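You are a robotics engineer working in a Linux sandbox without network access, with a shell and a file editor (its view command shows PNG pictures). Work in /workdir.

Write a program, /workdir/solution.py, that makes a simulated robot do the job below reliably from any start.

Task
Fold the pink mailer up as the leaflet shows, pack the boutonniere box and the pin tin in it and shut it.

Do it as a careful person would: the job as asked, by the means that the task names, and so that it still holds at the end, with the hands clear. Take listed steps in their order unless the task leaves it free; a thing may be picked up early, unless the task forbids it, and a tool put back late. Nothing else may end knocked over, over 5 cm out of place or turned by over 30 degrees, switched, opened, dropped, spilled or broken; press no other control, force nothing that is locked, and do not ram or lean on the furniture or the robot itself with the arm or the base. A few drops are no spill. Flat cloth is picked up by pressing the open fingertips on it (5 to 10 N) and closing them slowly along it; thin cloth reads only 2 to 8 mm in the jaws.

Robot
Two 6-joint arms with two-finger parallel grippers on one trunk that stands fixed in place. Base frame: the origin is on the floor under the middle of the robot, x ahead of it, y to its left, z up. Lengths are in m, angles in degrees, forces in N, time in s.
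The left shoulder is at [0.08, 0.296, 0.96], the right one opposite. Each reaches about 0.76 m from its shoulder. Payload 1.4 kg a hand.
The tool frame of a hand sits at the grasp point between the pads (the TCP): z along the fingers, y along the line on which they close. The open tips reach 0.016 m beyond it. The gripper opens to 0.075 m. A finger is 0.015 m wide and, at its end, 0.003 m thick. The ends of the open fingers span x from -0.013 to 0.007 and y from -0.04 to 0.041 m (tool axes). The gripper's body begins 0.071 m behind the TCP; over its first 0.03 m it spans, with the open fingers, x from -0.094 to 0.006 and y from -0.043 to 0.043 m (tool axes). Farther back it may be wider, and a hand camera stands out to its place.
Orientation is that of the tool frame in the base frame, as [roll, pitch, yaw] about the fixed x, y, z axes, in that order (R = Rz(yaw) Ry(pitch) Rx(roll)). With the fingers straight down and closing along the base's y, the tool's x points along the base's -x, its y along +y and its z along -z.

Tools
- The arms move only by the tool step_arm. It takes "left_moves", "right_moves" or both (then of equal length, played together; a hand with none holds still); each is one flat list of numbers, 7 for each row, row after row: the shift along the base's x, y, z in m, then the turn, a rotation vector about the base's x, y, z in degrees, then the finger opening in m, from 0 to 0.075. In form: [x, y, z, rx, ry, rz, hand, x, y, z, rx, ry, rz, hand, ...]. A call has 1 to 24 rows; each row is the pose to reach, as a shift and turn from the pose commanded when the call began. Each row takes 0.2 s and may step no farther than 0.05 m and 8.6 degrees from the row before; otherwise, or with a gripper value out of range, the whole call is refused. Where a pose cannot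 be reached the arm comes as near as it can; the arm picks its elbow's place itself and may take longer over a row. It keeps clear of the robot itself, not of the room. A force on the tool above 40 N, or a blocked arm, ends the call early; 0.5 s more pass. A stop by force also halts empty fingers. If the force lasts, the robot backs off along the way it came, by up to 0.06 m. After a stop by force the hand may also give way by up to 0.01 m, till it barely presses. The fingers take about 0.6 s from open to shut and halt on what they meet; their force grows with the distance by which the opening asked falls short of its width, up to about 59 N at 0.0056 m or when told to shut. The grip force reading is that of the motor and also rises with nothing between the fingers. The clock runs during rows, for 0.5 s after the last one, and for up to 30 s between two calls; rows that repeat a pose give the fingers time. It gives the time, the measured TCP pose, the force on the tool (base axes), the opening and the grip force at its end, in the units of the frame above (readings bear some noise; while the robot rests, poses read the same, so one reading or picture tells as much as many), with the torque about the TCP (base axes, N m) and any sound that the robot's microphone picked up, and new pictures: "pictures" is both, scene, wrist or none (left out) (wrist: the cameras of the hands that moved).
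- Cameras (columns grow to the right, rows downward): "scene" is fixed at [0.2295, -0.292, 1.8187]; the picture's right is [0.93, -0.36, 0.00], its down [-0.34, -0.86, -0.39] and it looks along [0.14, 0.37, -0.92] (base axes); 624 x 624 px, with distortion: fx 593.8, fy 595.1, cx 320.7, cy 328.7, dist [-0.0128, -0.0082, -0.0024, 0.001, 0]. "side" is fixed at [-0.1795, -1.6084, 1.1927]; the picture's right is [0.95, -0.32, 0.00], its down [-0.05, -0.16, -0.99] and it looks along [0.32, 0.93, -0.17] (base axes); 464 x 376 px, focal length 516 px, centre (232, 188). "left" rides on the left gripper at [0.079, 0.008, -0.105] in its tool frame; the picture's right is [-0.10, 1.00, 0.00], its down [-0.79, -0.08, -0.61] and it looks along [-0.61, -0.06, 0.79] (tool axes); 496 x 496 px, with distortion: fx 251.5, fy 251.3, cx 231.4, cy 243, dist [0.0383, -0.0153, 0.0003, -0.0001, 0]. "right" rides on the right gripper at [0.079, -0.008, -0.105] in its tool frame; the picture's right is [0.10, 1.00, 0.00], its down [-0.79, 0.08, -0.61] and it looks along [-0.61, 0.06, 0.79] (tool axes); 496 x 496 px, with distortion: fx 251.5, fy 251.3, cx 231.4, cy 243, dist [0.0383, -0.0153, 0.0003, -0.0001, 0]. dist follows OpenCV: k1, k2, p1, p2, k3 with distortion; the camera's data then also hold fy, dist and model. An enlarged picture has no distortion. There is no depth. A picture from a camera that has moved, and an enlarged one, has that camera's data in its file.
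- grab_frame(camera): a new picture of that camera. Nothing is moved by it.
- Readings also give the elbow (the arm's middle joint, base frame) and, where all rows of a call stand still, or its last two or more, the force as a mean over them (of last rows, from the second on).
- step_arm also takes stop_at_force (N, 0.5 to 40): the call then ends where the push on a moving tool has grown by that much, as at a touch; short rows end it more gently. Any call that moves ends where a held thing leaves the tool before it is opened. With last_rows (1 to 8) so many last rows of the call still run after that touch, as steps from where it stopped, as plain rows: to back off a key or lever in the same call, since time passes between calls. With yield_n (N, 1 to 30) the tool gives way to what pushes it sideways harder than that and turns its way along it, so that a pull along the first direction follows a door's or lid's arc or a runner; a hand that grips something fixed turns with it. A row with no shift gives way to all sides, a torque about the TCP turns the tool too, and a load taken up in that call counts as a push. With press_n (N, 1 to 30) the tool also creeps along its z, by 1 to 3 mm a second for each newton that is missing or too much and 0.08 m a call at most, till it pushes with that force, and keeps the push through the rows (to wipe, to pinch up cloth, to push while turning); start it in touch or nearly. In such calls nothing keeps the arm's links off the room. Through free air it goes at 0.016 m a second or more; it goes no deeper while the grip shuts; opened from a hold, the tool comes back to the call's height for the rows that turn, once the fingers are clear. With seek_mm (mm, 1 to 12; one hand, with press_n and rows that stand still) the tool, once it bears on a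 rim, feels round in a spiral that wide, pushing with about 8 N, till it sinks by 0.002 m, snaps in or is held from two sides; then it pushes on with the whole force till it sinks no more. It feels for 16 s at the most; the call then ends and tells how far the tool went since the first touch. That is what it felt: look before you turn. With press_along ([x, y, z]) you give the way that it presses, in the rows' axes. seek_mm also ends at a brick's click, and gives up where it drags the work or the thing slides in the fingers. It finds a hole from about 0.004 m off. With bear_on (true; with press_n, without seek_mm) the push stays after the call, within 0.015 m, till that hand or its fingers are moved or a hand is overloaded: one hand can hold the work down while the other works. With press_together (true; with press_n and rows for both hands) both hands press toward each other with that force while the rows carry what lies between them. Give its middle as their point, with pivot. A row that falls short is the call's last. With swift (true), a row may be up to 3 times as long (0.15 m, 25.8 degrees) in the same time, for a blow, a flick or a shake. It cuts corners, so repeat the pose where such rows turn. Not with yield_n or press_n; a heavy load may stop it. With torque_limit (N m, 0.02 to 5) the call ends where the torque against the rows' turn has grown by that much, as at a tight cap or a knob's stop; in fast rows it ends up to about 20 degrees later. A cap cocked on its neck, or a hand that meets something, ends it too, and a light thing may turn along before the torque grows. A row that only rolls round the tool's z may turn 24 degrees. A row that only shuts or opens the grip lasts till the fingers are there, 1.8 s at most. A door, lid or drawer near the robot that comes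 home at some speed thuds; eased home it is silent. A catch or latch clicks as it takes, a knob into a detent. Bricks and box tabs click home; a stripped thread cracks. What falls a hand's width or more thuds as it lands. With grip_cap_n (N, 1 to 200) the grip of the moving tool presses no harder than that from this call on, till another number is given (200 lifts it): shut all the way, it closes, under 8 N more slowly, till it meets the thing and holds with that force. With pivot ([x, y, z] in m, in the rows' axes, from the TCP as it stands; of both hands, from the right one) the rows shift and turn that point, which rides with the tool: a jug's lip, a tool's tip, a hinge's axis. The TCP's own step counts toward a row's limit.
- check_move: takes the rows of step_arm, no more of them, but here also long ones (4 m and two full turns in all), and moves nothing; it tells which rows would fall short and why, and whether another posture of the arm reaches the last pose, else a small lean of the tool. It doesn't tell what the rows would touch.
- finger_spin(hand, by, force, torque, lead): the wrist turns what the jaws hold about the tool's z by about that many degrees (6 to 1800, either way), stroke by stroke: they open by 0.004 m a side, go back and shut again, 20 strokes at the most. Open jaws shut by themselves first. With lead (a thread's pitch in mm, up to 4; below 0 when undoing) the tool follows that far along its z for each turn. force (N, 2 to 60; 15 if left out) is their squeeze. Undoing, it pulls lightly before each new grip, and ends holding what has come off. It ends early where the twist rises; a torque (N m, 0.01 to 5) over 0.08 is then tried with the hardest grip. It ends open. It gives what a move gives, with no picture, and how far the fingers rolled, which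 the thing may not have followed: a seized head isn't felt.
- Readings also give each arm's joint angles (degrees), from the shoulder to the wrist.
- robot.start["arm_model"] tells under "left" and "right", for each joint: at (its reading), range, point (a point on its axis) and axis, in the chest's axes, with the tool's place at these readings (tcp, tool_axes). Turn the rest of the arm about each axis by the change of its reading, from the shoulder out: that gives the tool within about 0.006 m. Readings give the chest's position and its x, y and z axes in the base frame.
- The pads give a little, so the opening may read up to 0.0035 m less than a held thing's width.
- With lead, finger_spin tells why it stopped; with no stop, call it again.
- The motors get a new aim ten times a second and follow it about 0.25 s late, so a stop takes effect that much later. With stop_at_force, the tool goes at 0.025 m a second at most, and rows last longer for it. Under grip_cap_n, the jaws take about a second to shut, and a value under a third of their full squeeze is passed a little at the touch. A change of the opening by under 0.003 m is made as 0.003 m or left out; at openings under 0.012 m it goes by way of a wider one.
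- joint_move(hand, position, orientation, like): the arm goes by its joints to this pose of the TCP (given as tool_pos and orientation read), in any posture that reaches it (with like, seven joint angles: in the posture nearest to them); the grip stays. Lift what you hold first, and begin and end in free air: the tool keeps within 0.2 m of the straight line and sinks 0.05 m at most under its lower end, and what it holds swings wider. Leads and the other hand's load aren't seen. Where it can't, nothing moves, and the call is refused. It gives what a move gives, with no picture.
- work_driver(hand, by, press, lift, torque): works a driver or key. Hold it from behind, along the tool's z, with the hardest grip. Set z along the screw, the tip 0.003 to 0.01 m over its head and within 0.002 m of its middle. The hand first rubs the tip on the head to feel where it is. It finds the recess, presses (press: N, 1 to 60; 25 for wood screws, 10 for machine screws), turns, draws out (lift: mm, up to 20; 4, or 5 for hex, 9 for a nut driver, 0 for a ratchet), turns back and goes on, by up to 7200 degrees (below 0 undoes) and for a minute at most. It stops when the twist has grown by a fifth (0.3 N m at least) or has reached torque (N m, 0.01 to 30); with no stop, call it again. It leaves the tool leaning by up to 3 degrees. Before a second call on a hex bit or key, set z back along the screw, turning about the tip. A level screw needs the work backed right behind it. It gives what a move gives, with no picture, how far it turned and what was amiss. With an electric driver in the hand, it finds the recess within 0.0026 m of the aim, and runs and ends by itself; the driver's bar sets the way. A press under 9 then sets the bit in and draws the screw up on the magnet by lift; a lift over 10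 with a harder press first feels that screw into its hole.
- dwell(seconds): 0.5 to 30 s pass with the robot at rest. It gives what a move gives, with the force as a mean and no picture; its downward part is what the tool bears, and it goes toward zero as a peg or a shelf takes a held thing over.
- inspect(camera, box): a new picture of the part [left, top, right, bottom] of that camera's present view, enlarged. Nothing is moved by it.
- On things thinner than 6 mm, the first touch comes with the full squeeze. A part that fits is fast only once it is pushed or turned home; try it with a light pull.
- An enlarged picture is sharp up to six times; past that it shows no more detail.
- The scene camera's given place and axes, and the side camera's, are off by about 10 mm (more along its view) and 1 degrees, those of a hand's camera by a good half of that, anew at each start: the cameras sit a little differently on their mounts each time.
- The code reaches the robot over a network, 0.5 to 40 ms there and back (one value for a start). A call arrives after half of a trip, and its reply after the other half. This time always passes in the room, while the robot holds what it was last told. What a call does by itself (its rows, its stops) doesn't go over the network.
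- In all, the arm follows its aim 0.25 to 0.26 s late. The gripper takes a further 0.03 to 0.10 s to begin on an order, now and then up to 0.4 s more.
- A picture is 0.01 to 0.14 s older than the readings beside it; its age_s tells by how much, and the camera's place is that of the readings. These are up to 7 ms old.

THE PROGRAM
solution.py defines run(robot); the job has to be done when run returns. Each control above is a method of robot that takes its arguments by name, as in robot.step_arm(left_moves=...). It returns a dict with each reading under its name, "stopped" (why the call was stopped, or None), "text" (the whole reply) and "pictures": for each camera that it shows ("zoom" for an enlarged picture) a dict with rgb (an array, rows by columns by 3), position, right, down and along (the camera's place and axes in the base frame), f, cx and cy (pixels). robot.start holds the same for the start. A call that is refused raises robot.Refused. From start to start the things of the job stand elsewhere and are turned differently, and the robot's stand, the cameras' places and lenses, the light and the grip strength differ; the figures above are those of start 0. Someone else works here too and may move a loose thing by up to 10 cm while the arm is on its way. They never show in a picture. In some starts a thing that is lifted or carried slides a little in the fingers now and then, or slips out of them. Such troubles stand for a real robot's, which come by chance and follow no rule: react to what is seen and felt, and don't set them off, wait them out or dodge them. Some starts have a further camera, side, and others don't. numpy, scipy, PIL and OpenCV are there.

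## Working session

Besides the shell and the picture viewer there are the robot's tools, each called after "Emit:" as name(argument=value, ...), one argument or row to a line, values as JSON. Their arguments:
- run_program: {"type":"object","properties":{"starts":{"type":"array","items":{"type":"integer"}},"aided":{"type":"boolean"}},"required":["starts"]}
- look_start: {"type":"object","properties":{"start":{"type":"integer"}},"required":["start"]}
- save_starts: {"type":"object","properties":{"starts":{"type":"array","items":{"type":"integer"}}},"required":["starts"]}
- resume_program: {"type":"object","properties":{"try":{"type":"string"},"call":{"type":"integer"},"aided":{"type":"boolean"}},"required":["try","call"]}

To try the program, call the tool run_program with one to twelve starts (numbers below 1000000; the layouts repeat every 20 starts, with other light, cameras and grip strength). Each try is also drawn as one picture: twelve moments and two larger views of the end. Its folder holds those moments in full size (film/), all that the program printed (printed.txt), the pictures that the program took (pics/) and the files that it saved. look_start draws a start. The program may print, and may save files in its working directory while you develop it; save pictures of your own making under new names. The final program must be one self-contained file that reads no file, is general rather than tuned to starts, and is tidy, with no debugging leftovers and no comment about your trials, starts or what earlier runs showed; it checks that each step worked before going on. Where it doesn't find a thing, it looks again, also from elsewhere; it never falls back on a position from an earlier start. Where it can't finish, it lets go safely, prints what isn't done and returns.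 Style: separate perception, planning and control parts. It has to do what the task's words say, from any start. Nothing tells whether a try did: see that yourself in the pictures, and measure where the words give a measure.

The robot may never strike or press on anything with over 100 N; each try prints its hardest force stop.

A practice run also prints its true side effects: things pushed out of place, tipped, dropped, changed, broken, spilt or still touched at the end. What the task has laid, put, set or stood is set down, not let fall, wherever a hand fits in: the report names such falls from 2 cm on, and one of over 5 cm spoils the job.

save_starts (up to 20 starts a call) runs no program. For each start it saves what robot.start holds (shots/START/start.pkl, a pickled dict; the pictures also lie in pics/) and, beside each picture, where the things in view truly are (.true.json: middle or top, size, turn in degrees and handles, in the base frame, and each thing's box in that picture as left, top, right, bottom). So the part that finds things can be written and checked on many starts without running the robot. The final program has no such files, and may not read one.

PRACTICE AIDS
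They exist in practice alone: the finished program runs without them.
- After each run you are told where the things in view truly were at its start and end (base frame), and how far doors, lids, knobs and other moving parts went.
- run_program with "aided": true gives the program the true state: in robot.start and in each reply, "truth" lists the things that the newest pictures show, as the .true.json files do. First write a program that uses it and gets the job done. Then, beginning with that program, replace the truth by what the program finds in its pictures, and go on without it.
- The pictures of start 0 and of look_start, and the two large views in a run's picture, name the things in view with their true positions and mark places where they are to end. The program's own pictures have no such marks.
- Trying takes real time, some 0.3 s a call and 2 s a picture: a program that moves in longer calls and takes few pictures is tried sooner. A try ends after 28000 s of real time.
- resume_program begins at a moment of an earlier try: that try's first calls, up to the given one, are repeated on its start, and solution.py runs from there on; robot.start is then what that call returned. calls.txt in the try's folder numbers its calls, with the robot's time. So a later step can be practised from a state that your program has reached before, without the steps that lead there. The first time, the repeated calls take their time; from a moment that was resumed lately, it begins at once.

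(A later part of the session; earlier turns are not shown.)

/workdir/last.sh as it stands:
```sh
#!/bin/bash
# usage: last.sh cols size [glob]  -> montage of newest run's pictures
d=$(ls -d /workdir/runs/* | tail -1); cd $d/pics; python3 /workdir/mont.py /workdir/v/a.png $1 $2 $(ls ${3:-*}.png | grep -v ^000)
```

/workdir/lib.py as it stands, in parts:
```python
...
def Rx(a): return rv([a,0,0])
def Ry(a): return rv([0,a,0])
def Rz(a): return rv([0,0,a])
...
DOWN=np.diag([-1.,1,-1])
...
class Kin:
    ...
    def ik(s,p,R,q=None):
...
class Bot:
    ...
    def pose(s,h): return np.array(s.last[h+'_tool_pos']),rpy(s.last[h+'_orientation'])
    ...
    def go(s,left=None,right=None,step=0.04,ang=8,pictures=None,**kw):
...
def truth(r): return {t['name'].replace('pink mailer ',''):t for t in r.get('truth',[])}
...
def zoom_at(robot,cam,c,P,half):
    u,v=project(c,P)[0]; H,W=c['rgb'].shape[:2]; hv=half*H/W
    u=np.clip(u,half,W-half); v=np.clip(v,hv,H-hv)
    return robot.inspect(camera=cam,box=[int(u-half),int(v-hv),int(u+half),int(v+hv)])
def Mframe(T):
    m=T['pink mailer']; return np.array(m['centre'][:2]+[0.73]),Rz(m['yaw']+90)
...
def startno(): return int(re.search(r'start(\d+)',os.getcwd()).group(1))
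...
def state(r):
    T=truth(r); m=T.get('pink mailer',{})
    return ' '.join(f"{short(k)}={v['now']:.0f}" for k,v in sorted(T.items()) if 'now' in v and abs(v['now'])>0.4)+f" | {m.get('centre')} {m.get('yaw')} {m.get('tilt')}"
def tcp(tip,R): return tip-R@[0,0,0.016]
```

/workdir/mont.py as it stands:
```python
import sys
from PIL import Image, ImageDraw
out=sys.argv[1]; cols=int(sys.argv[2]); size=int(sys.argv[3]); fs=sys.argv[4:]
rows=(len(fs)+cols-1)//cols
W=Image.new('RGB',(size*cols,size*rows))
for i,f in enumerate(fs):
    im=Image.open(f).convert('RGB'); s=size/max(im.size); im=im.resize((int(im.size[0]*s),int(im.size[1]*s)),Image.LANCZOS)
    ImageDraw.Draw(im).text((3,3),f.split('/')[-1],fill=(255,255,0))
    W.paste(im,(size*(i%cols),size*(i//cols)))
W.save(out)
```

Emit:
run_program(
  starts=[14],
  aided=true,
)

```text
start 14: the program ran to its end; ended at 111 s after 84 calls; force stops 0; side effects: mailer is still touched; picture: runs/008_start14/film.png
truly, at the start (base frame, m): pink mailer middle [0.443, 0.188, 0.731], turned -91.0 degrees; boutonniere box middle [0.59, -0.098, 0.742], turned 175.0 degrees; pink mailer inside top [0.447, 0.188, 0.733], turned -91.0 degrees; pin tin middle [0.621, 0.407, 0.739], turned -133.0 degrees; pink mailer left front ear middle [0.357, 0.299, 0.731], turned to -0.0 degrees (shut 90.0, open 0.0); pink mailer front wall middle [0.355, 0.189, 0.731], turned to 0.0 degrees (shut 90.0, open 0.0); short cream rose middle [0.346, 0.533, 0.808], turned -90.0 degrees; pink mailer left outer wall middle [0.444, 0.309, 0.731], turned to -0.0 degrees (shut 90.0, open 0.0); pink mailer left wall top middle [0.445, 0.345, 0.731], turned to 0.0 degrees (shut 90.0, open 0.0); pink mailer left inner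 wall middle [0.445, 0.38, 0.731], turned to 0.0 degrees (shut 90.0, open 0.0); short cream rose middle [0.436, 0.533, 0.808], turned -90.0 degrees; pink mailer right front ear middle [0.355, 0.079, 0.731], turned to -0.0 degrees (shut 90.0, open 0.0); pink mailer left back ear middle [0.532, 0.297, 0.731], turned to 0.0 degrees (shut 90.0, open 0.0); short red rose middle [0.346, 0.609, 0.808], turned -90.0 degrees; pink mailer back wall middle [0.532, 0.187, 0.731], turned to -0.0 degrees (shut 90.0, open 0.0); rose rack middle [0.39, 0.572, 0.755], turned -90.0 degrees
truly, at the end (base frame, m): pink mailer middle [0.442, 0.193, 0.731], turned -91.0 degrees; boutonniere box middle [0.59, -0.098, 0.742], turned 175.0 degrees; pink mailer inside top [0.446, 0.193, 0.733], turned -91.0 degrees; pin tin middle [0.621, 0.407, 0.739], turned -133.0 degrees; pink mailer left outer wall middle [0.444, 0.314, 0.732], turned to 0.0 degrees (shut 90.0, open 0.0); pink mailer left wall top middle [0.444, 0.35, 0.732], turned to -0.0 degrees (shut 90.0, open 0.0); pink mailer left back ear middle [0.531, 0.302, 0.732], turned to 0.0 degrees (shut 90.0, open 0.0); pink mailer left front ear middle [0.356, 0.304, 0.732], turned to 0.0 degrees (shut 90.0, open 0.0); pink mailer back wall middle [0.532, 0.192, 0.731], turned to 0.0 degrees (shut 90.0, open 0.0); pink mailer front wall middle [0.354, 0.194, 0.732], turned to 0.1 degrees (shut 90.0, open 0.0); pink mailer left inner wall middle [0.445, 0.385, 0.732], turned to -0.0 degrees (shut 90.0, open 0.0); pink mailer right inner wall middle [0.44, 0.001, 0.732], turned to 0.4 degrees (shut 90.0, open 0.0); pink mailer right wall top middle [0.44, 0.036, 0.732], turned to 0.4 degrees (shut 90.0, open 0.0); pink mailer left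 lid wing middle [0.62, 0.292, 0.732], turned to 0.0 degrees (shut 90.0, open 0.0); pink mailer lid middle [0.619, 0.191, 0.732], turned to -0.0 degrees (shut 90.0, open 0.0); pink mailer right outer wall middle [0.441, 0.072, 0.732], turned to 0.1 degrees (shut 90.0, open 0.0)
truly, parts that move: pink mailer left front ear turns from 90 (shut) to 0 (open) degrees: -0 at the start, -0 to -0 on the way, 0 at the end; pink mailer front wall turns from 90 (shut) to 0 (open) degrees: 0 at the start, 0 to 0.1 on the way, 0.1 at the end; pink mailer left outer wall turns from 90 (shut) to 0 (open) degrees: -0 at the start, -0 to -0 on the way, 0 at the end; pink mailer left wall top turns from 90 (shut) to 0 (open) degrees: 0 at the start, 0 to 0 on the way, -0 at the end; pink mailer left inner wall turns from 90 (shut) to 0 (open) degrees: 0 at the start, 0 to 0 on the way, -0 at the end; pink mailer right front ear turns from 90 (shut) to 0 (open) degrees: -0 at the start, -0 to 0.1 on the way, 0.1 at the end; pink mailer left back ear turns from 90 (shut) to 0 (open) degrees: 0 at the start, 0 to 0 on the way, 0 at the end; pink mailer back wall turns from 90 (shut) to 0 (open) degrees: -0 at the start, -0 to -0 on the way, 0 at the end
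 m and 0.0 degrees)
W 5 [-167.3   97.7] [-0.2, 0.8]  
NOTE right hand out of reach, approached as far as the arm can: row 2 (row 2: the arm can't take that pose from this posture; short by 0.005 m and 0.0 degrees)
W 10 [-167.4   96. ] [-1.0, 0.9]  
NOTE right hand out of reach, approached as far as the arm can: row 2 (row 2: the arm can't take that pose from this posture; short by 0.005 m and 0.0 degrees)
W 20 [-167.4   94.1] [-0.4, 1.0]  
NOTE right hand out of reach, approached as far as the arm can: row 2 (row 2: the arm can't take that pose from this posture; short by 0.005 m and 0.0 degrees)
W 30 [-167.2   92.7] [-0.2, 2.1]  
NOTE right hand out of reach, approached as far as the arm can: row 2 (row 2: the arm can't take that pose from this posture; short by 0.005 m and 0.0 degrees)
W 45 [-168.2   90.2] [-0.4, 0.5]  
NOTE right hand out of reach, approached as far as the arm can: row 2 (row 2: the arm can't take that pose from this posture; short by 0.005 m and 0.0 degrees)
W 60 [-168.5   89.9] [-1.2, 0.7]  
NOTE right hand out of reach, approached as far as the arm can: row 2 (row 2: the arm can't take that pose from this posture; short by 0.005 m and 0.0 degrees)
W 75 [-169.3   88.4] [-1.0, 0.7]  
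NOTE right hand out of reach, approached as far as the arm can: row 2 (row 2: the arm can't take that pose from this posture; short by 0.005 m and 0.0 degrees)
W 90 [-169.7   87.4] [-1.7, -0.1]  
NOTE right hand out of reach, approached as far as the arm can: row 2 (row 2: the arm can't take that pose from this posture; short by 0.005 m and 0.0 degrees)
W 105 [-169.7   85.1] [-0.7, 0.2]  
NOTE right hand out of reach, approached as far as the arm can: row 1 (row 1: the arm can't take that pose from this posture; short by 0.036 m and 1.0 degrees)
W back [-169.8   85.1] [-0.9, 1.0]  
W dwell [-170.    84.6] [0.3, -0.2]  
NOTE right hand out of reach, approached as far as the arm can: row 1 (row 1: the arm can't take that pose from this posture; short by 0.035 m and 1.0 degrees)
I ('pushed', -3.5) [-213.7   -0. ] [0.0, 2.3]  
I ('pushed', -3.5) [-207.     0.1] [-8.1, 4.7]  
I 5 [-213.2    1.3] [0.1, -0.8]  
I 10 [-212.8    6.7] [0.0, -1.4]  
I 20 [-211.2   15.9] [0.1, -1.4]  
I 30 [-207.3   24.5] [0.8, -1.5]  
I 45 [-197.9   35.2] [-0.3, -0.9]  
I 60 [-188.2   42.9] [-0.5, -0.5]  
I 75 [-176.6   48.4] [0.0, -1.0]  
I 90 [-162.2   52.4] [-0.3, 0.1]  
I 105 [-148.5   51.3] [-1.0, 1.0]  
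I back [-234.4   59.7] [0.4, -1.4]  
I dwell [-234.5   60.2] [0.7, -0.8]
```

```bash
cd /workdir; ./last.sh 4 400 '*zoom'
```

```text
(no output)
```

View /workdir/v/a.png

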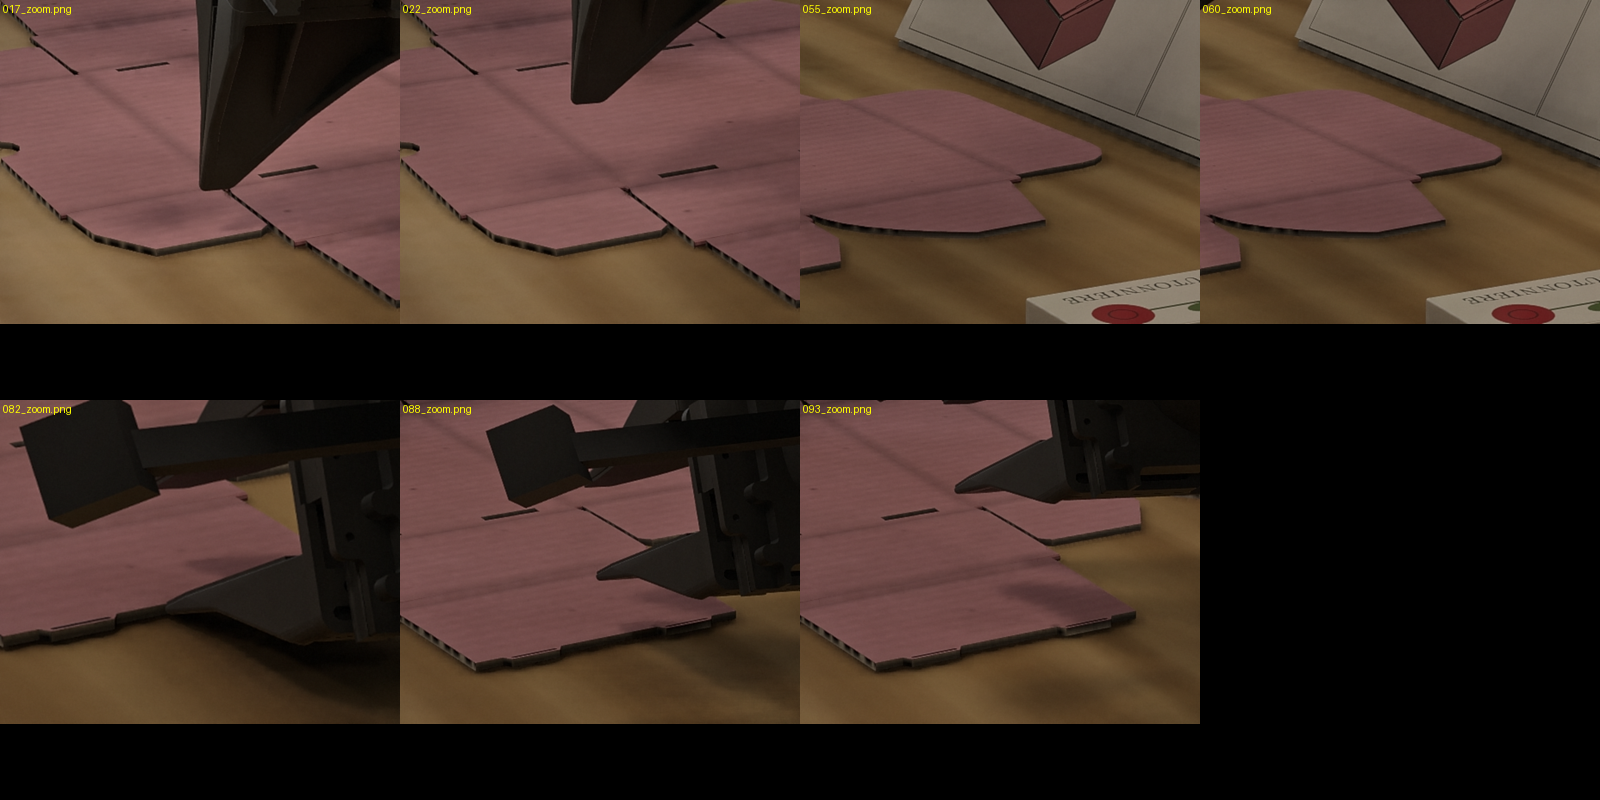

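```bash
cd /workdir; head -16 runs/008_start14/printed.txt | cut -c1-200
```

```text
 left t 4.0 p [0.4434 0.2635 0.7473] err [-0.9  0.5  7.3] rot [0.1 0.5 0.1] F [0.4, 0.6, 14.7] w 0.0 g 42.2
FE ('pushed', 2.5) [-129.5    3. ] [-1.5, 0.8]  
FE 5 [-129.3    5.8] [-0.7, 0.0]  
FE 10 [-129.3    9. ] [-0.6, -0.3]  
FE 20 [-126.7   16.6] [0.6, -0.9]  
FE 30 [-124.    24.8] [-1.1, -1.6]  
FE 45 [-116.2   35.1] [-1.9, 0.0]  
FE 60 [-106.8   42.8] [-1.7, 0.6]  
FE 75 [-96.   48.6] [-2.8, 1.0]  
FE 90 [-83.9  49.6] [-3.5, 0.6]  
FE 105 [-72.1  48.7] [-2.6, 0.0]  
FE back [-148.8   58.8] [2.8, -1.6]  
FE dwell [-149.3   59.3] [1.3, -0.4]  
NOTE right hand out of reach, approached as far as the arm can: row 3 (row 3: the arm can't take that pose from this posture; short by 0.039 m and 1.0 degrees)
NOTE right hand out of reach, approached as far as the arm can: row 1 (row 1: joint 4 at its end (1 is at the shoulder); short by 0.035 m and 1.0 degrees)
NOTE right hand out of reach, approached as far as the arm can: row 1 (row 1: joint 4 at its end (1 is at the shoulder); short by 0.035 m and 1.0 degrees)
```

```bash
cd /workdir; cat > solution.py <<'EOF'
import sys,os; sys.path.insert(0,'/workdir')
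from lib import *
def run(robot):
    b=Bot(robot); c,RM=Mframe(truth(robot.start))
    sd=robot.start['pictures']['side']
    def W(x,y,z): return c+RM@np.array([x,y,z])/1000
    RL=RM@DOWN
    b.go(left=[(tcp(W(0,75,80),RL),RL,0.0),(tcp(W(0,75,20),RL),RL,0.0)]); b.go(left=[(tcp(W(0,75,-8),RL),RL,0.0)],step=0.004)
    for name,X,Ye,Yh,tilt,w,push,step in (('I',0,-222,-125,0,0.0,8,0.006),('I',0,-222,-125,12,0.0,8,0.006),('I',0,-222,-125,8,0.05,8,0.006),('FE',-82,-137,-85,5,0.0,8,0.006),):
        RR=RM@Rx(tilt)@DOWN
        off=np.array([0,-w/2 if w else 0.002,0.016])
        def st(tag):
            p,R=b.pose('right'); t=RM.T@(p+R@off-c)*1000
            print(name,tag,np.round(t[1:],1),b.last['right_wrist_force'][1:],state(b.last).split('|')[0])
        def T(y,z): return (W(X,y,z)-RR@off,RR,w)
        b.go(right=[T(Ye-5,80),T(Ye-5,12)],pictures='wrist')
        for z in np.arange(6,-15,-2):
            b.go(right=[T(Ye-5,z)])
            if b.last['right_wrist_force'][2]>6: break
        st(('touch',float(z)))
        z+=2
        b.go(right=[T(Ye-5,z),T(Ye+push,z)],step=0.003); st('pushed')
        z+=2
        b.go(right=[T(Ye+push,z)]); st('pushed')
        zoom_at(robot,'side',sd,W(X,Ye,5),30)
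        r=Yh-Ye-push
        def arc(A): return [T(Yh-r*np.cos(np.radians(a)),z+r*np.sin(np.radians(a))) for a in A]
        b.go(right=arc([3,6,10,15]),step=step); st(15)
        b.go(right=arc([20,25,30]),step=step); st(30)
        zoom_at(robot,'side',sd,W(X,Ye+10,30),40)
        b.go(right=arc([35,40,45,50]),step=step); st(50)
        b.go(right=[T(Ye-20,60)],pictures='wrist'); st('back')
EOF
```

```text
(no output)
```

Emit:
run_program(
  starts=[14],
  aided=true,
)

```text
start 14: the program ran to its end; ended at 67 s after 65 calls; force stops 0; side effects: mailer is still touched; picture: runs/009_start14/film.png
truly, at the start (base frame, m): pink mailer middle [0.443, 0.188, 0.731], turned -91.0 degrees; boutonniere box middle [0.59, -0.098, 0.742], turned 175.0 degrees; pink mailer inside top [0.447, 0.188, 0.733], turned -91.0 degrees; pin tin middle [0.621, 0.407, 0.739], turned -133.0 degrees; pink mailer left front ear middle [0.357, 0.299, 0.731], turned to -0.0 degrees (shut 90.0, open 0.0); pink mailer front wall middle [0.355, 0.189, 0.731], turned to 0.0 degrees (shut 90.0, open 0.0); short cream rose middle [0.346, 0.533, 0.808], turned -90.0 degrees; pink mailer left outer wall middle [0.444, 0.309, 0.731], turned to -0.0 degrees (shut 90.0, open 0.0); pink mailer left wall top middle [0.445, 0.345, 0.731], turned to 0.0 degrees (shut 90.0, open 0.0); pink mailer left inner wall middle [0.445, 0.38, 0.731], turned to 0.0 degrees (shut 90.0, open 0.0); short cream rose middle [0.436, 0.533, 0.808], turned -90.0 degrees; pink mailer right front ear middle [0.355, 0.079, 0.731], turned to -0.0 degrees (shut 90.0, open 0.0); pink mailer left back ear middle [0.532, 0.297, 0.731], turned to 0.0 degrees (shut 90.0, open 0.0); short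 red rose middle [0.346, 0.609, 0.808], turned -90.0 degrees; pink mailer back wall middle [0.532, 0.187, 0.731], turned to -0.0 degrees (shut 90.0, open 0.0); rose rack middle [0.39, 0.572, 0.755], turned -90.0 degrees
truly, at the end (base frame, m): pink mailer middle [0.443, 0.188, 0.731], turned -91.0 degrees; boutonniere box middle [0.59, -0.098, 0.742], turned 175.0 degrees; pink mailer inside top [0.447, 0.188, 0.733], turned -91.0 degrees; pin tin middle [0.621, 0.407, 0.739], turned -133.0 degrees; pink mailer left outer wall middle [0.444, 0.309, 0.731], turned to 0.0 degrees (shut 90.0, open 0.0); pink mailer left wall top middle [0.445, 0.345, 0.732], turned to -0.0 degrees (shut 90.0, open 0.0); pink mailer right front ear middle [0.355, 0.079, 0.732], turned to -0.0 degrees (shut 90.0, open 0.0); pink mailer left back ear middle [0.532, 0.297, 0.732], turned to 0.0 degrees (shut 90.0, open 0.0); pink mailer left front ear middle [0.356, 0.299, 0.732], turned to 0.0 degrees (shut 90.0, open 0.0); pink mailer right wall top middle [0.442, 0.031, 0.732], turned to -0.0 degrees (shut 90.0, open 0.0); pink mailer right inner wall middle [0.441, -0.004, 0.732], turned to -0.0 degrees (shut 90.0, open 0.0); pink mailer back wall middle [0.532, 0.187, 0.731], turned to 0.0 degrees (shut 90.0, open 0.0); pink mailer right outer wall middle [0.442, 0.067, 0.731], turned to -0.0 degrees (shut 90.0, open 0.0); pink mailer left inner wall middle [0.445, 0.38, 0.732], turned to -0.0 degrees (shut 90.0, open 0.0); pink mailer front wall middle [0.354, 0.189, 0.732], turned to 0.0 degrees (shut 90.0, open 0.0); pink mailer left lid wing middle [0.621, 0.288, 0.731], turned to 0.0 degrees (shut 90.0, open 0.0)
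truly, parts that move: pink mailer left front ear turns from 90 (shut) to 0 (open) degrees: -0 at the start, -0 to -0 on the way, 0 at the end; pink mailer front wall turns from 90 (shut) to 0 (open) degrees: 0 at the start, 0 to 0 on the way, 0 at the end; pink mailer left outer wall turns from 90 (shut) to 0 (open) degrees: -0 at the start, -0 to -0 on the way, 0 at the end; pink mailer left wall top turns from 90 (shut) to 0 (open) degrees: 0 at the start, 0 to 0 on the way, -0 at the end; pink mailer left inner wall turns from 90 (shut) to 0 (open) degrees: 0 at the start, 0 to 0 on the way, -0 at the end; pink mailer right front ear turns from 90 (shut) to 0 (open) degrees: -0 at the start, -0 to -0 on the way, -0 at the end; pink mailer left back ear turns from 90 (shut) to 0 (open) degrees: 0 at the start, 0 to 0 on the way, 0 at the end; pink mailer back wall turns from 90 (shut) to 0 (open) degrees: -0 at the start, -0 to -0 on the way, 0 at the end
I ('touch', -6.0) [-227.3   -0.4] [-1.0, 7.4]  
I pushed [-223.5    0.2] [-1.5, 6.8]  
I pushed [-223.6    0.4] [-4.0, 4.9]  
I 15 [-213.4   18.1] [-0.8, -1.0]  
I 30 [-203.2   42.8] [-2.7, 0.5]  
I 50 [-183.1   67.5] [-1.9, 0.4]  
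I back [-242.8   59.2] [1.5, -0.5]  
I ('touch', -6.0) [-226.7   -0.1] [-3.3, 7.5]  
I pushed [-224.6   -0. ] [-6.3, 9.1]  
I pushed [-224.5    0.5] [-6.6, 8.2]  
I 15 [-212.4   18.3] [-0.9, -1.1]  
I 30 [-204.4   39.9] [-0.7, 0.0]  
I 50 [-182.9   68.1] [-3.2, 0.9]  
I back [-241.7   59.4] [0.1, -0.9]  
I ('touch', -6.0) [-227.    -0.4] [0.6, 7.4]  
I pushed [-223.6   -0.1] [-4.7, 6.4]  
I pushed [-222.3    0.7] [-4.3, 3.4]  
I 15 [-213.7   18.2] [1.2, -1.5]  
I 30 [-203.2   42.3] [-2.4, -0.8]  
I 50 [-182.9   66.6] [-1.6, 0.2]  
I back [-244.2   57.6] [1.7, -0.6]  
FE ('touch', -4.0) [-140.9    1.6] [1.2, 6.6]  
FE pushed [-138.9    1.4] [-5.7, 6.4]  
FE pushed [-137.5    2. ] [-5.0, 2.8]  
FE 15 [-131.3    8. ] [0.1, -0.5]  
FE 30 [-123.9   19.1] [-0.8, -0.2]  
FE 50 [-114.2   34.8] [-3.4, 0.5]  
FE back [-157.7   58. ] [1.6, -0.5]
```

```bash
cd /workdir; ./last.sh 4 400 '*zoom'
```

```text
(no output)
```

View /workdir/v/a.png

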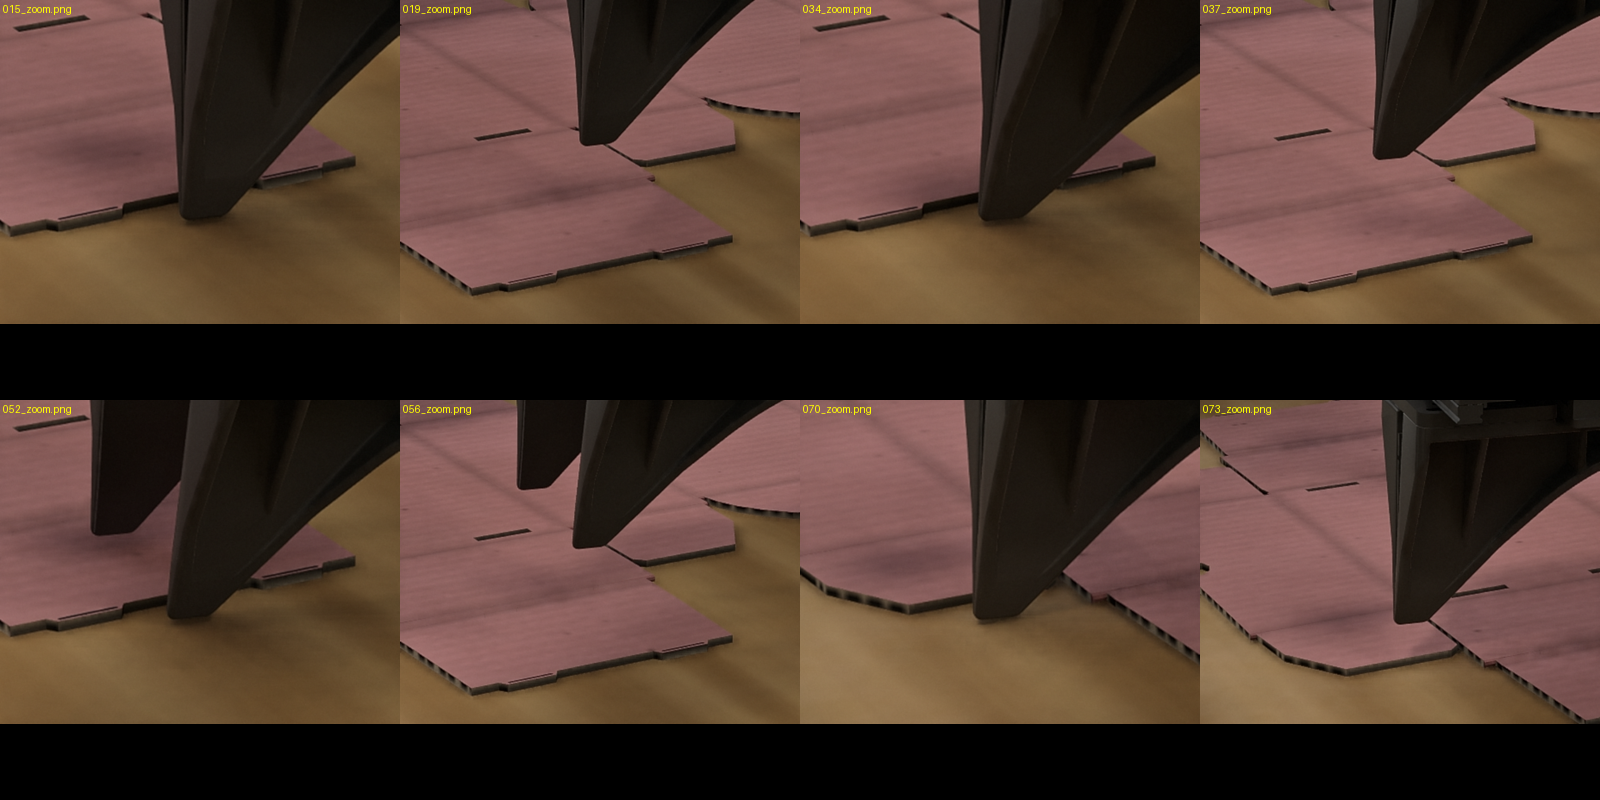

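```bash
cd /workdir; cat > solution.py <<'EOF'
import sys,os; sys.path.insert(0,'/workdir')
from lib import *
def run(robot):
    b=Bot(robot); c,RM=Mframe(truth(robot.start))
    sd=robot.start['pictures']['side']
    def W(x,y,z): return c+RM@np.array([x,y,z])/1000
    RL=RM@DOWN
    b.go(left=[(tcp(W(0,75,80),RL),RL,0.0),(tcp(W(0,75,20),RL),RL,0.0)]); b.go(left=[(tcp(W(0,75,-10),RL),RL,0.0)],step=0.004)
    for name,X,Ye,Yh,tilt,w,push,step in (('I',0,-222,-115,3,0.0,14,0.004),('I',0,-222,-115,8,0.05,14,0.004),('FE',-82,-137,-85,5,0.0,14,0.004),):
        RR=RM@Rx(tilt)@DOWN
        off=np.array([0,-w/2 if w else 0.002,0.016])
        def st(tag):
            p,R=b.pose('right'); t=RM.T@(p+R@off-c)*1000
            print(tag,np.round(t[1:],1),b.last['right_wrist_force'][1:],state(b.last).split('|')[0])
        def T(y,z): return (W(X,y,z)-RR@off,RR,w)
        b.go(right=[T(Ye-3,80),T(Ye-3,12)],pictures='wrist')
        for z in np.arange(6,-15,-2):
            b.go(right=[T(Ye-3,z)])
            if b.last['right_wrist_force'][2]>6: break
        st((name,'touch',float(z)))
        z+=2
        b.go(right=[T(Ye-3,z),T(Ye+push,z)],step=0.003); st('pushed')
        for k in range(3):
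            z+=1.5
            b.go(right=[T(Ye+push,z)]*2); st('up')
        zoom_at(robot,'side',sd,W(X,Ye,5),30)
        r=Yh-Ye-push
        def arc(A): return [T(Yh-r*np.cos(np.radians(a)),z+r*np.sin(np.radians(a))) for a in A]
        b.go(right=arc([2,4,6,10,15]),step=step); st(15)
        b.go(right=arc([20,25,30]),step=step); st(30)
        zoom_at(robot,'side',sd,W(X,Ye+10,30),40)
        b.go(right=arc([35,40,45,50]),step=step); st(50)
        b.go(right=[T(Ye-20,60)],pictures='wrist'); st('back')
EOF
```

```text
(no output)
```

Emit:
run_program(
  starts=[14],
  aided=true,
)

```text
start 14: the program ran to its end; ended at 62 s after 55 calls; force stops 0; side effects: mailer is still touched; picture: runs/010_start14/film.png
truly, at the start (base frame, m): pink mailer middle [0.443, 0.188, 0.731], turned -91.0 degrees; boutonniere box middle [0.59, -0.098, 0.742], turned 175.0 degrees; pink mailer inside top [0.447, 0.188, 0.733], turned -91.0 degrees; pin tin middle [0.621, 0.407, 0.739], turned -133.0 degrees; pink mailer left front ear middle [0.357, 0.299, 0.731], turned to -0.0 degrees (shut 90.0, open 0.0); pink mailer front wall middle [0.355, 0.189, 0.731], turned to 0.0 degrees (shut 90.0, open 0.0); short cream rose middle [0.346, 0.533, 0.808], turned -90.0 degrees; pink mailer left outer wall middle [0.444, 0.309, 0.731], turned to -0.0 degrees (shut 90.0, open 0.0); pink mailer left wall top middle [0.445, 0.345, 0.731], turned to 0.0 degrees (shut 90.0, open 0.0); pink mailer left inner wall middle [0.445, 0.38, 0.731], turned to 0.0 degrees (shut 90.0, open 0.0); short cream rose middle [0.436, 0.533, 0.808], turned -90.0 degrees; pink mailer right front ear middle [0.355, 0.079, 0.731], turned to -0.0 degrees (shut 90.0,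 open 0.0); pink mailer left back ear middle [0.532, 0.297, 0.731], turned to 0.0 degrees (shut 90.0, open 0.0); short red rose middle [0.346, 0.609, 0.808], turned -90.0 degrees; pink mailer back wall middle [0.532, 0.187, 0.731], turned to -0.0 degrees (shut 90.0, open 0.0); rose rack middle [0.39, 0.572, 0.755], turned -90.0 degrees
truly, at the end (base frame, m): pink mailer middle [0.443, 0.188, 0.731], turned -91.0 degrees; boutonniere box middle [0.59, -0.098, 0.742], turned 175.0 degrees; pink mailer inside top [0.447, 0.188, 0.733], turned -91.0 degrees; pin tin middle [0.621, 0.407, 0.739], turned -133.0 degrees; pink mailer left outer wall middle [0.444, 0.309, 0.731], turned to 0.0 degrees (shut 90.0, open 0.0); pink mailer left wall top middle [0.444, 0.345, 0.732], turned to -0.0 degrees (shut 90.0, open 0.0); pink mailer right front ear middle [0.354, 0.079, 0.732], turned to 0.0 degrees (shut 90.0, open 0.0); pink mailer left back ear middle [0.532, 0.297, 0.732], turned to 0.0 degrees (shut 90.0, open 0.0); pink mailer left front ear middle [0.356, 0.299, 0.732], turned to 0.0 degrees (shut 90.0, open 0.0); pink mailer right wall top middle [0.442, 0.031, 0.736], turned to -1.0 degrees (shut 90.0, open 0.0); pink mailer right inner wall middle [0.441, -0.004, 0.737], turned to -0.6 degrees (shut 90.0, open 0.0); pink mailer back wall middle [0.532, 0.187, 0.731], turned to 0.0 degrees (shut 90.0, open 0.0); pink mailer front wall middle [0.354, 0.189, 0.732], turned to 0.0 degrees (shut 90.0, open 0.0); pink mailer right outer wall middle [0.442, 0.067, 0.733], turned to 3.5 degrees (shut 90.0, open 0.0); pink mailer left inner wall middle [0.445, 0.38, 0.732], turned to -0.0 degrees (shut 90.0, open 0.0); pink mailer left lid wing middle [0.621, 0.288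, 0.731], turned to 0.0 degrees (shut 90.0, open 0.0)
truly, parts that move: pink mailer left front ear turns from 90 (shut) to 0 (open) degrees: -0 at the start, -0 to -0 on the way, 0 at the end; pink mailer front wall turns from 90 (shut) to 0 (open) degrees: 0 at the start, 0 to 0 on the way, 0 at the end; pink mailer left outer wall turns from 90 (shut) to 0 (open) degrees: -0 at the start, -0 to -0 on the way, 0 at the end; pink mailer left wall top turns from 90 (shut) to 0 (open) degrees: 0 at the start, 0 to 0 on the way, -0 at the end; pink mailer left inner wall turns from 90 (shut) to 0 (open) degrees: 0 at the start, 0 to 0 on the way, -0 at the end; pink mailer right front ear turns from 90 (shut) to 0 (open) degrees: -0 at the start, -0 to -0 on the way, 0 at the end; pink mailer left back ear turns from 90 (shut) to 0 (open) degrees: 0 at the start, 0 to 0 on the way, 0 at the end; pink mailer back wall turns from 90 (shut) to 0 (open) degrees: -0 at the start, -0 to -0 on the way, 0 at the end
('I', 'touch', -6.0) [-225.8   -0.6] [-2.3, 7.9]  
pushed [-222.2    0. ] [-6.6, 6.1]  
up [-220.9    0.6] [-2.2, 7.2]  
up [-220.4    0.8] [-2.6, 2.9]  
up [-212.9    1.4] [-1.3, 0.6]  
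15 [-206.1   23. ] [-1.9, -0.2] rI=1 rT=1 
30 [-197.    47.1] [-1.6, 0.3] rI=1 rT=1 
50 [-175.1   72.9] [-3.1, 0.6] rI=1 rT=1 
back [-243.2   58. ] [3.3, -1.2] rI=1 rT=1 
('I', 'touch', -4.0) [-225.3    0.3] [1.3, 6.1] rI=1 rT=1 
pushed [-213.9    0.7] [-3.2, 2.4] rI=1 rT=1 
up [-213.     1.1] [-1.5, 1.4] rI=1 rT=1 
up [-212.3    2.1] [-3.1, 0.9] rI=1 rO=1 rT=1 
up [-212.1    3.3] [-2.9, 0.2] rI=1 rO=1 rT=1 
15 [-209.7   25.2] [-2.8, -0.1] rI=4 rO=7 rT=4 
30 [-201.6   49.6] [-4.3, 0.2] rI=8 rO=14 rT=9 
50 [-184.5   75.2] [-5.7, 1.0] rI=14 rO=21 rT=15 
back [-241.8   58.2] [1.4, -1.0] rI=-1 rO=4 rT=-1 
('FE', 'touch', -6.0) [-139.4    1.1] [-0.2, 9.2] rI=-1 rO=4 rT=-1 
pushed [-136.4    1.1] [-6.6, 8.6] rI=-1 rO=4 rT=-1 
up [-136.2    1.3] [-7.3, 6.4] rI=-1 rO=4 rT=-1 
up [-134.5    1.7] [-5.6, 6.2] rI=-1 rO=4 rT=-1 
up [-134.4    2.2] [-2.9, 3.9] rI=-1 rO=4 rT=-1 
15 [-123.6    7.5] [-0.3, -1.2] rI=-1 rO=4 rT=-1 
30 [-118.6   17.8] [0.4, -1.1] rI=-1 rO=4 rT=-1 
50 [-109.4   29.7] [-3.6, 0.1] rI=-1 rO=4 rT=-1 
back [-158.2   58.3] [2.4, -0.9] rI=-1 rO=4 rT=-1
```

```bash
cd /workdir; ./last.sh 3 464 '*zoom'
```

```text
(no output)
```

View /workdir/v/a.png

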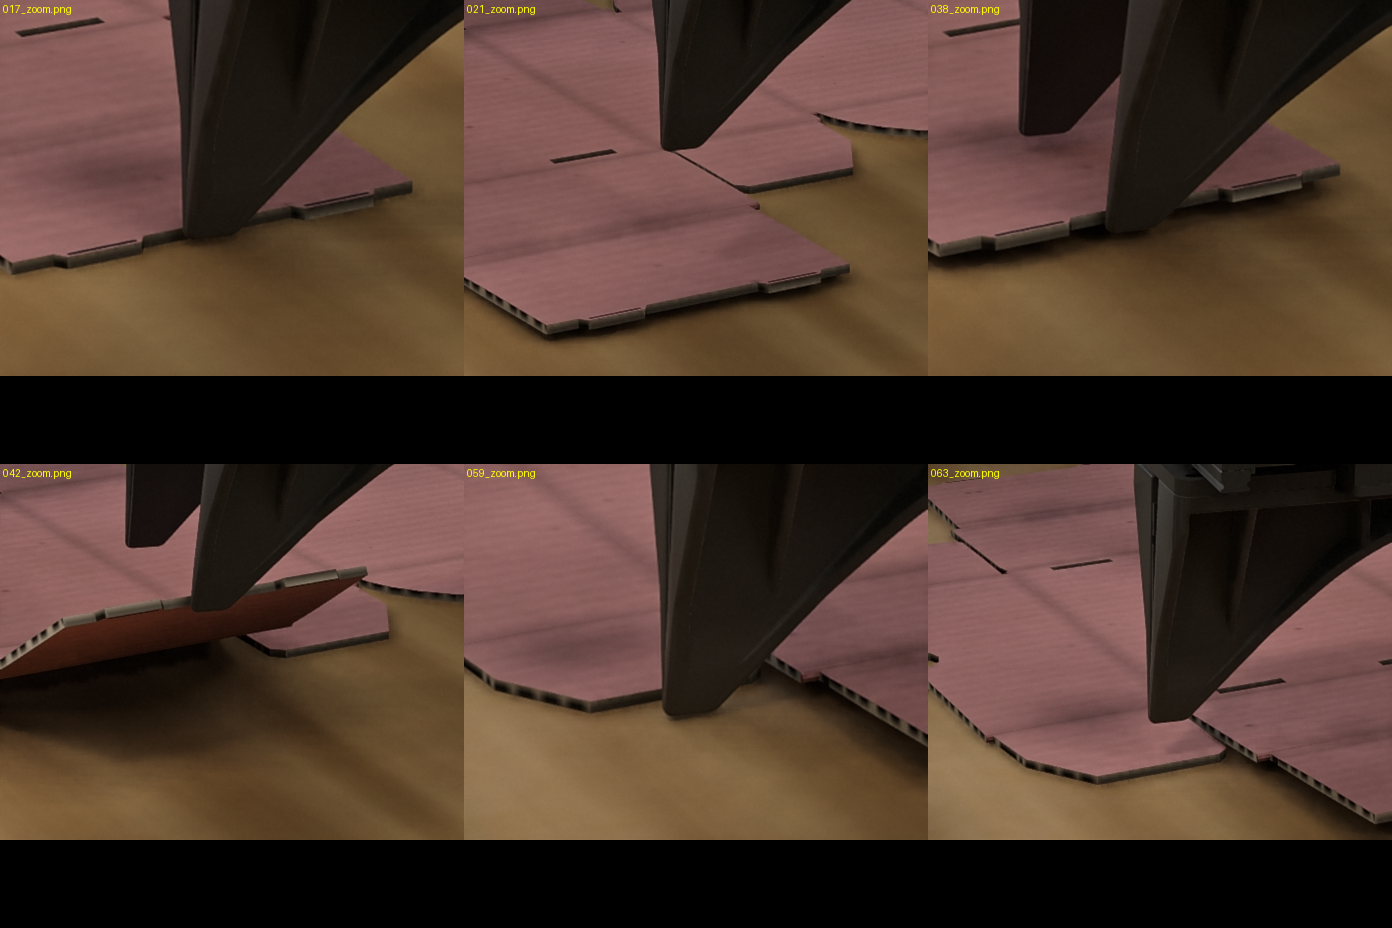

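```bash
cd /workdir
cat > solution.py <<'EOF'
import sys,os; sys.path.insert(0,'/workdir')
from lib import *
def run(robot):
    b=Bot(robot); c,RM=Mframe(truth(robot.start))
    rng=np.random.default_rng(startno())
    def W(x,y,z): return c+RM@np.array([x,y,z])/1000
    out=[]; park={'left':[0.27,0.45,0.99],'right':[0.27,-0.45,0.99]}
    b.go(left=[(park['left'],DOWN,0.075)],right=[(park['right'],DOWN,0.075)])
    for h,s in (('left',1),('right',-1)):
        K=Kin(robot.start,h); n=0
        while n<22:
            R=RM@Rx(rng.uniform(-10,35)*-s)@Ry(rng.uniform(-25,25))@Rz(rng.uniform(-80,80))@DOWN
            p=W(rng.uniform(-40,110),s*rng.uniform(-20,170),rng.uniform(60,150))
            q,e=K.ik(p,R)
            if e>1e-3 or (q<K.lim[:,0]+4).any() or (q>K.lim[:,1]-4).any(): continue
            r=b.go(**{h:[(p,R,0.075)]},pictures='wrist'); n+=1
            pre=r
            if n%4==0:
                out.append((h,r)); r=b.go(**{h:[(p+rng.normal(size=3)*0.012,R,0.075),(p,R,0.075)]},step=0.006,pictures='wrist')
            out.append((h,r))
        b.go(**{h:[(park[h],DOWN,0.075)]})
    pickle.dump((robot.start,out),open('cal.pkl','wb'))
EOF
```

```text
(no output)
```

Emit:
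run_program(
  starts=[3,14],
  aided=true,
)

```text
start 3: the program ran to its end; ended at 132 s after 57 calls; force stops 0; side effects: none; picture: runs/011_start3/film.png
truly, at the start (base frame, m): pink mailer middle [0.357, -0.023, 0.731], turned -95.0 degrees; boutonniere box middle [0.467, -0.245, 0.742], turned 132.0 degrees; pink mailer inside top [0.361, -0.023, 0.733], turned -95.0 degrees; pin tin middle [0.489, 0.353, 0.739], turned 49.0 degrees; pink mailer left wall top middle [0.371, 0.134, 0.731], turned to 0.0 degrees (shut 90.0, open 0.0); pink mailer left inner wall middle [0.374, 0.169, 0.731], turned to 0.0 degrees (shut 90.0, open 0.0); pink mailer left outer wall middle [0.368, 0.098, 0.731], turned to -0.0 degrees (shut 90.0, open 0.0); pink mailer left front ear middle [0.279, 0.095, 0.731], turned to -0.0 degrees (shut 90.0, open 0.0); pink mailer left back ear middle [0.454, 0.079, 0.731], turned to 0.0 degrees (shut 90.0, open 0.0); short cream rose middle [0.336, 0.383, 0.808], turned -90.0 degrees; short cream rose middle [0.246, 0.383, 0.808], turned -90.0 degrees; pink mailer front wall middle [0.269, -0.015, 0.731], turned to 0.0 degrees (shut 90.0, open 0.0); pink mailer left lid wing middle [0.542, 0.062, 0.731], turned to 0.0 degrees (shut 90.0, open 0.0); pink mailer back wall middle [0.446, -0.031, 0.731], turned to -0.0 degrees (shut 90.0, open 0.0); short red rose middle [0.336, 0.459, 0.808], turned -90.0 degrees; pink mailer lid middle [0.533, -0.038, 0.731], turned to -0.0 degrees (shut 90.0, open 0.0)
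truly, at the end (base frame, m): pink mailer middle [0.357, -0.023, 0.731], turned -95.0 degrees; boutonniere box middle [0.467, -0.245, 0.742], turned 132.0 degrees; pink mailer inside top [0.361, -0.023, 0.733], turned -95.0 degrees; pin tin middle [0.489, 0.353, 0.739], turned 49.0 degrees; short red rose middle [0.246, 0.459, 0.808], turned -90.0 degrees; short red rose middle [0.336, 0.459, 0.808], turned -90.0 degrees; short cream rose middle [0.246, 0.383, 0.808], turned -90.0 degrees; short cream rose middle [0.336, 0.383, 0.808], turned -90.0 degrees; rose rack middle [0.29, 0.422, 0.755], turned -90.0 degrees; tube cap middle [0.29, 0.582, 0.736], turned -90.0 degrees; pink mailer right inner wall middle [0.34, -0.214, 0.731], turned to 0.0 degrees (shut 90.0, open 0.0); hat box middle [0.47, 0.672, 0.779], turned -90.0 degrees; pink mailer right wall top middle [0.343, -0.179, 0.731], turned to 0.0 degrees (shut 90.0, open 0.0); pink mailer left inner wall middle [0.374, 0.169, 0.731], turned to 0.0 degrees (shut 90.0, open 0.0); pink mailer right outer wall middle [0.346, -0.143, 0.731], turned to -0.0 degrees (shut 90.0, open 0.0); pink mailer right front ear middle [0.26, -0.124, 0.731], turned to -0.0 degrees (shut 90.0, open 0.0)
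truly, parts that move: pink mailer left wall top turns from 90 (shut) to 0 (open) degrees: 0 at the start, 0 to 0 on the way, 0 at the end; pink mailer left inner wall turns from 90 (shut) to 0 (open) degrees: 0 at the start, 0 to 0 on the way, 0 at the end; pink mailer left outer wall turns from 90 (shut) to 0 (open) degrees: -0 at the start, -0 to -0 on the way, -0 at the end; pink mailer left front ear turns from 90 (shut) to 0 (open) degrees: -0 at the start, -0 to -0 on the way, -0 at the end; pink mailer left back ear turns from 90 (shut) to 0 (open) degrees: 0 at the start, 0 to 0 on the way, 0 at the end; pink mailer front wall turns from 90 (shut) to 0 (open) degrees: 0 at the start, 0 to 0 on the way, 0 at the end; pink mailer left lid wing turns from 90 (shut) to 0 (open) degrees: 0 at the start, 0 to 0 on the way, 0 at the end; pink mailer back wall turns from 90 (shut) to 0 (open) degrees: -0 at the start, -0 to -0 on the way, -0 at the end

start 14: the program ran to its end; ended at 134 s after 57 calls; force stops 0; side effects: none; picture: runs/011_start14/film.png
truly, at the start (base frame, m): pink mailer middle [0.443, 0.188, 0.731], turned -91.0 degrees; boutonniere box middle [0.59, -0.098, 0.742], turned 175.0 degrees; pink mailer inside top [0.447, 0.188, 0.733], turned -91.0 degrees; pin tin middle [0.621, 0.407, 0.739], turned -133.0 degrees; pink mailer left front ear middle [0.357, 0.299, 0.731], turned to -0.0 degrees (shut 90.0, open 0.0); pink mailer front wall middle [0.355, 0.189, 0.731], turned to 0.0 degrees (shut 90.0, open 0.0); short cream rose middle [0.346, 0.533, 0.808], turned -90.0 degrees; pink mailer left outer wall middle [0.444, 0.309, 0.731], turned to -0.0 degrees (shut 90.0, open 0.0); pink mailer left wall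 top middle [0.445, 0.345, 0.731], turned to 0.0 degrees (shut 90.0, open 0.0); pink mailer left inner wall middle [0.445, 0.38, 0.731], turned to 0.0 degrees (shut 90.0, open 0.0); short cream rose middle [0.436, 0.533, 0.808], turned -90.0 degrees; pink mailer right front ear middle [0.355, 0.079, 0.731], turned to -0.0 degrees (shut 90.0, open 0.0); pink mailer left back ear middle [0.532, 0.297, 0.731], turned to 0.0 degrees (shut 90.0, open 0.0); short red rose middle [0.346, 0.609, 0.808], turned -90.0 degrees; pink mailer back wall middle [0.532, 0.187, 0.731], turned to -0.0 degrees (shut 90.0, open 0.0); rose rack middle [0.39, 0.572, 0.755], turned -90.0 degrees
truly, at the end (base frame, m): pink mailer middle [0.443, 0.188, 0.731], turned -91.0 degrees; boutonniere box middle [0.59, -0.098, 0.742], turned 175.0 degrees; pink mailer inside top [0.447, 0.188, 0.733], turned -91.0 degrees; pin tin middle [0.621, 0.407, 0.739], turned -133.0 degrees; short cream rose middle [0.346, 0.533, 0.808], turned -90.0 degrees; short red rose middle [0.346, 0.609, 0.808], turned -90.0 degrees; short cream rose middle [0.436, 0.533, 0.808], turned -90.0 degrees; short red rose middle [0.436, 0.609, 0.808], turned -90.0 degrees; rose rack middle [0.39, 0.572, 0.755], turned -90.0 degrees; pink mailer left front ear middle [0.357, 0.299, 0.731], turned to -0.0 degrees (shut 90.0, open 0.0); pink mailer left inner wall middle [0.445, 0.38, 0.731], turned to 0.0 degrees (shut 90.0, open 0.0); pink mailer left wall top middle [0.445, 0.345, 0.731], turned to 0.0 degrees (shut 90.0, open 0.0); pink mailer left outer wall middle [0.444, 0.309, 0.731], turned to -0.0 degrees (shut 90.0, open 0.0); pink mailer front wall middle [0.355, 0.189, 0.731], turned to 0.0 degrees (shut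 90.0, open 0.0); pink mailer left back ear middle [0.532, 0.297, 0.731], turned to 0.0 degrees (shut 90.0, open 0.0); tube cap middle [0.39, 0.792, 0.736], turned -90.0 degrees
truly, parts that move: pink mailer left front ear turns from 90 (shut) to 0 (open) degrees: -0 at the start, -0 to -0 on the way, -0 at the end; pink mailer front wall turns from 90 (shut) to 0 (open) degrees: 0 at the start, 0 to 0 on the way, 0 at the end; pink mailer left outer wall turns from 90 (shut) to 0 (open) degrees: -0 at the start, -0 to -0 on the way, -0 at the end; pink mailer left wall top turns from 90 (shut) to 0 (open) degrees: 0 at the start, 0 to 0 on the way, 0 at the end; pink mailer left inner wall turns from 90 (shut) to 0 (open) degrees: 0 at the start, 0 to 0 on the way, 0 at the end; pink mailer right front ear turns from 90 (shut) to 0 (open) degrees: -0 at the start, -0 to -0 on the way, -0 at the end; pink mailer left back ear turns from 90 (shut) to 0 (open) degrees: 0 at the start, 0 to 0 on the way, 0 at the end; pink mailer back wall turns from 90 (shut) to 0 (open) degrees: -0 at the start, -0 to -0 on the way, -0 at the end
NOTE right hand out of reach, approached as far as the arm can: row 1 (row 1: the arm can't take that pose from this posture; short by 0.006 m and 0.0 degrees)
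```

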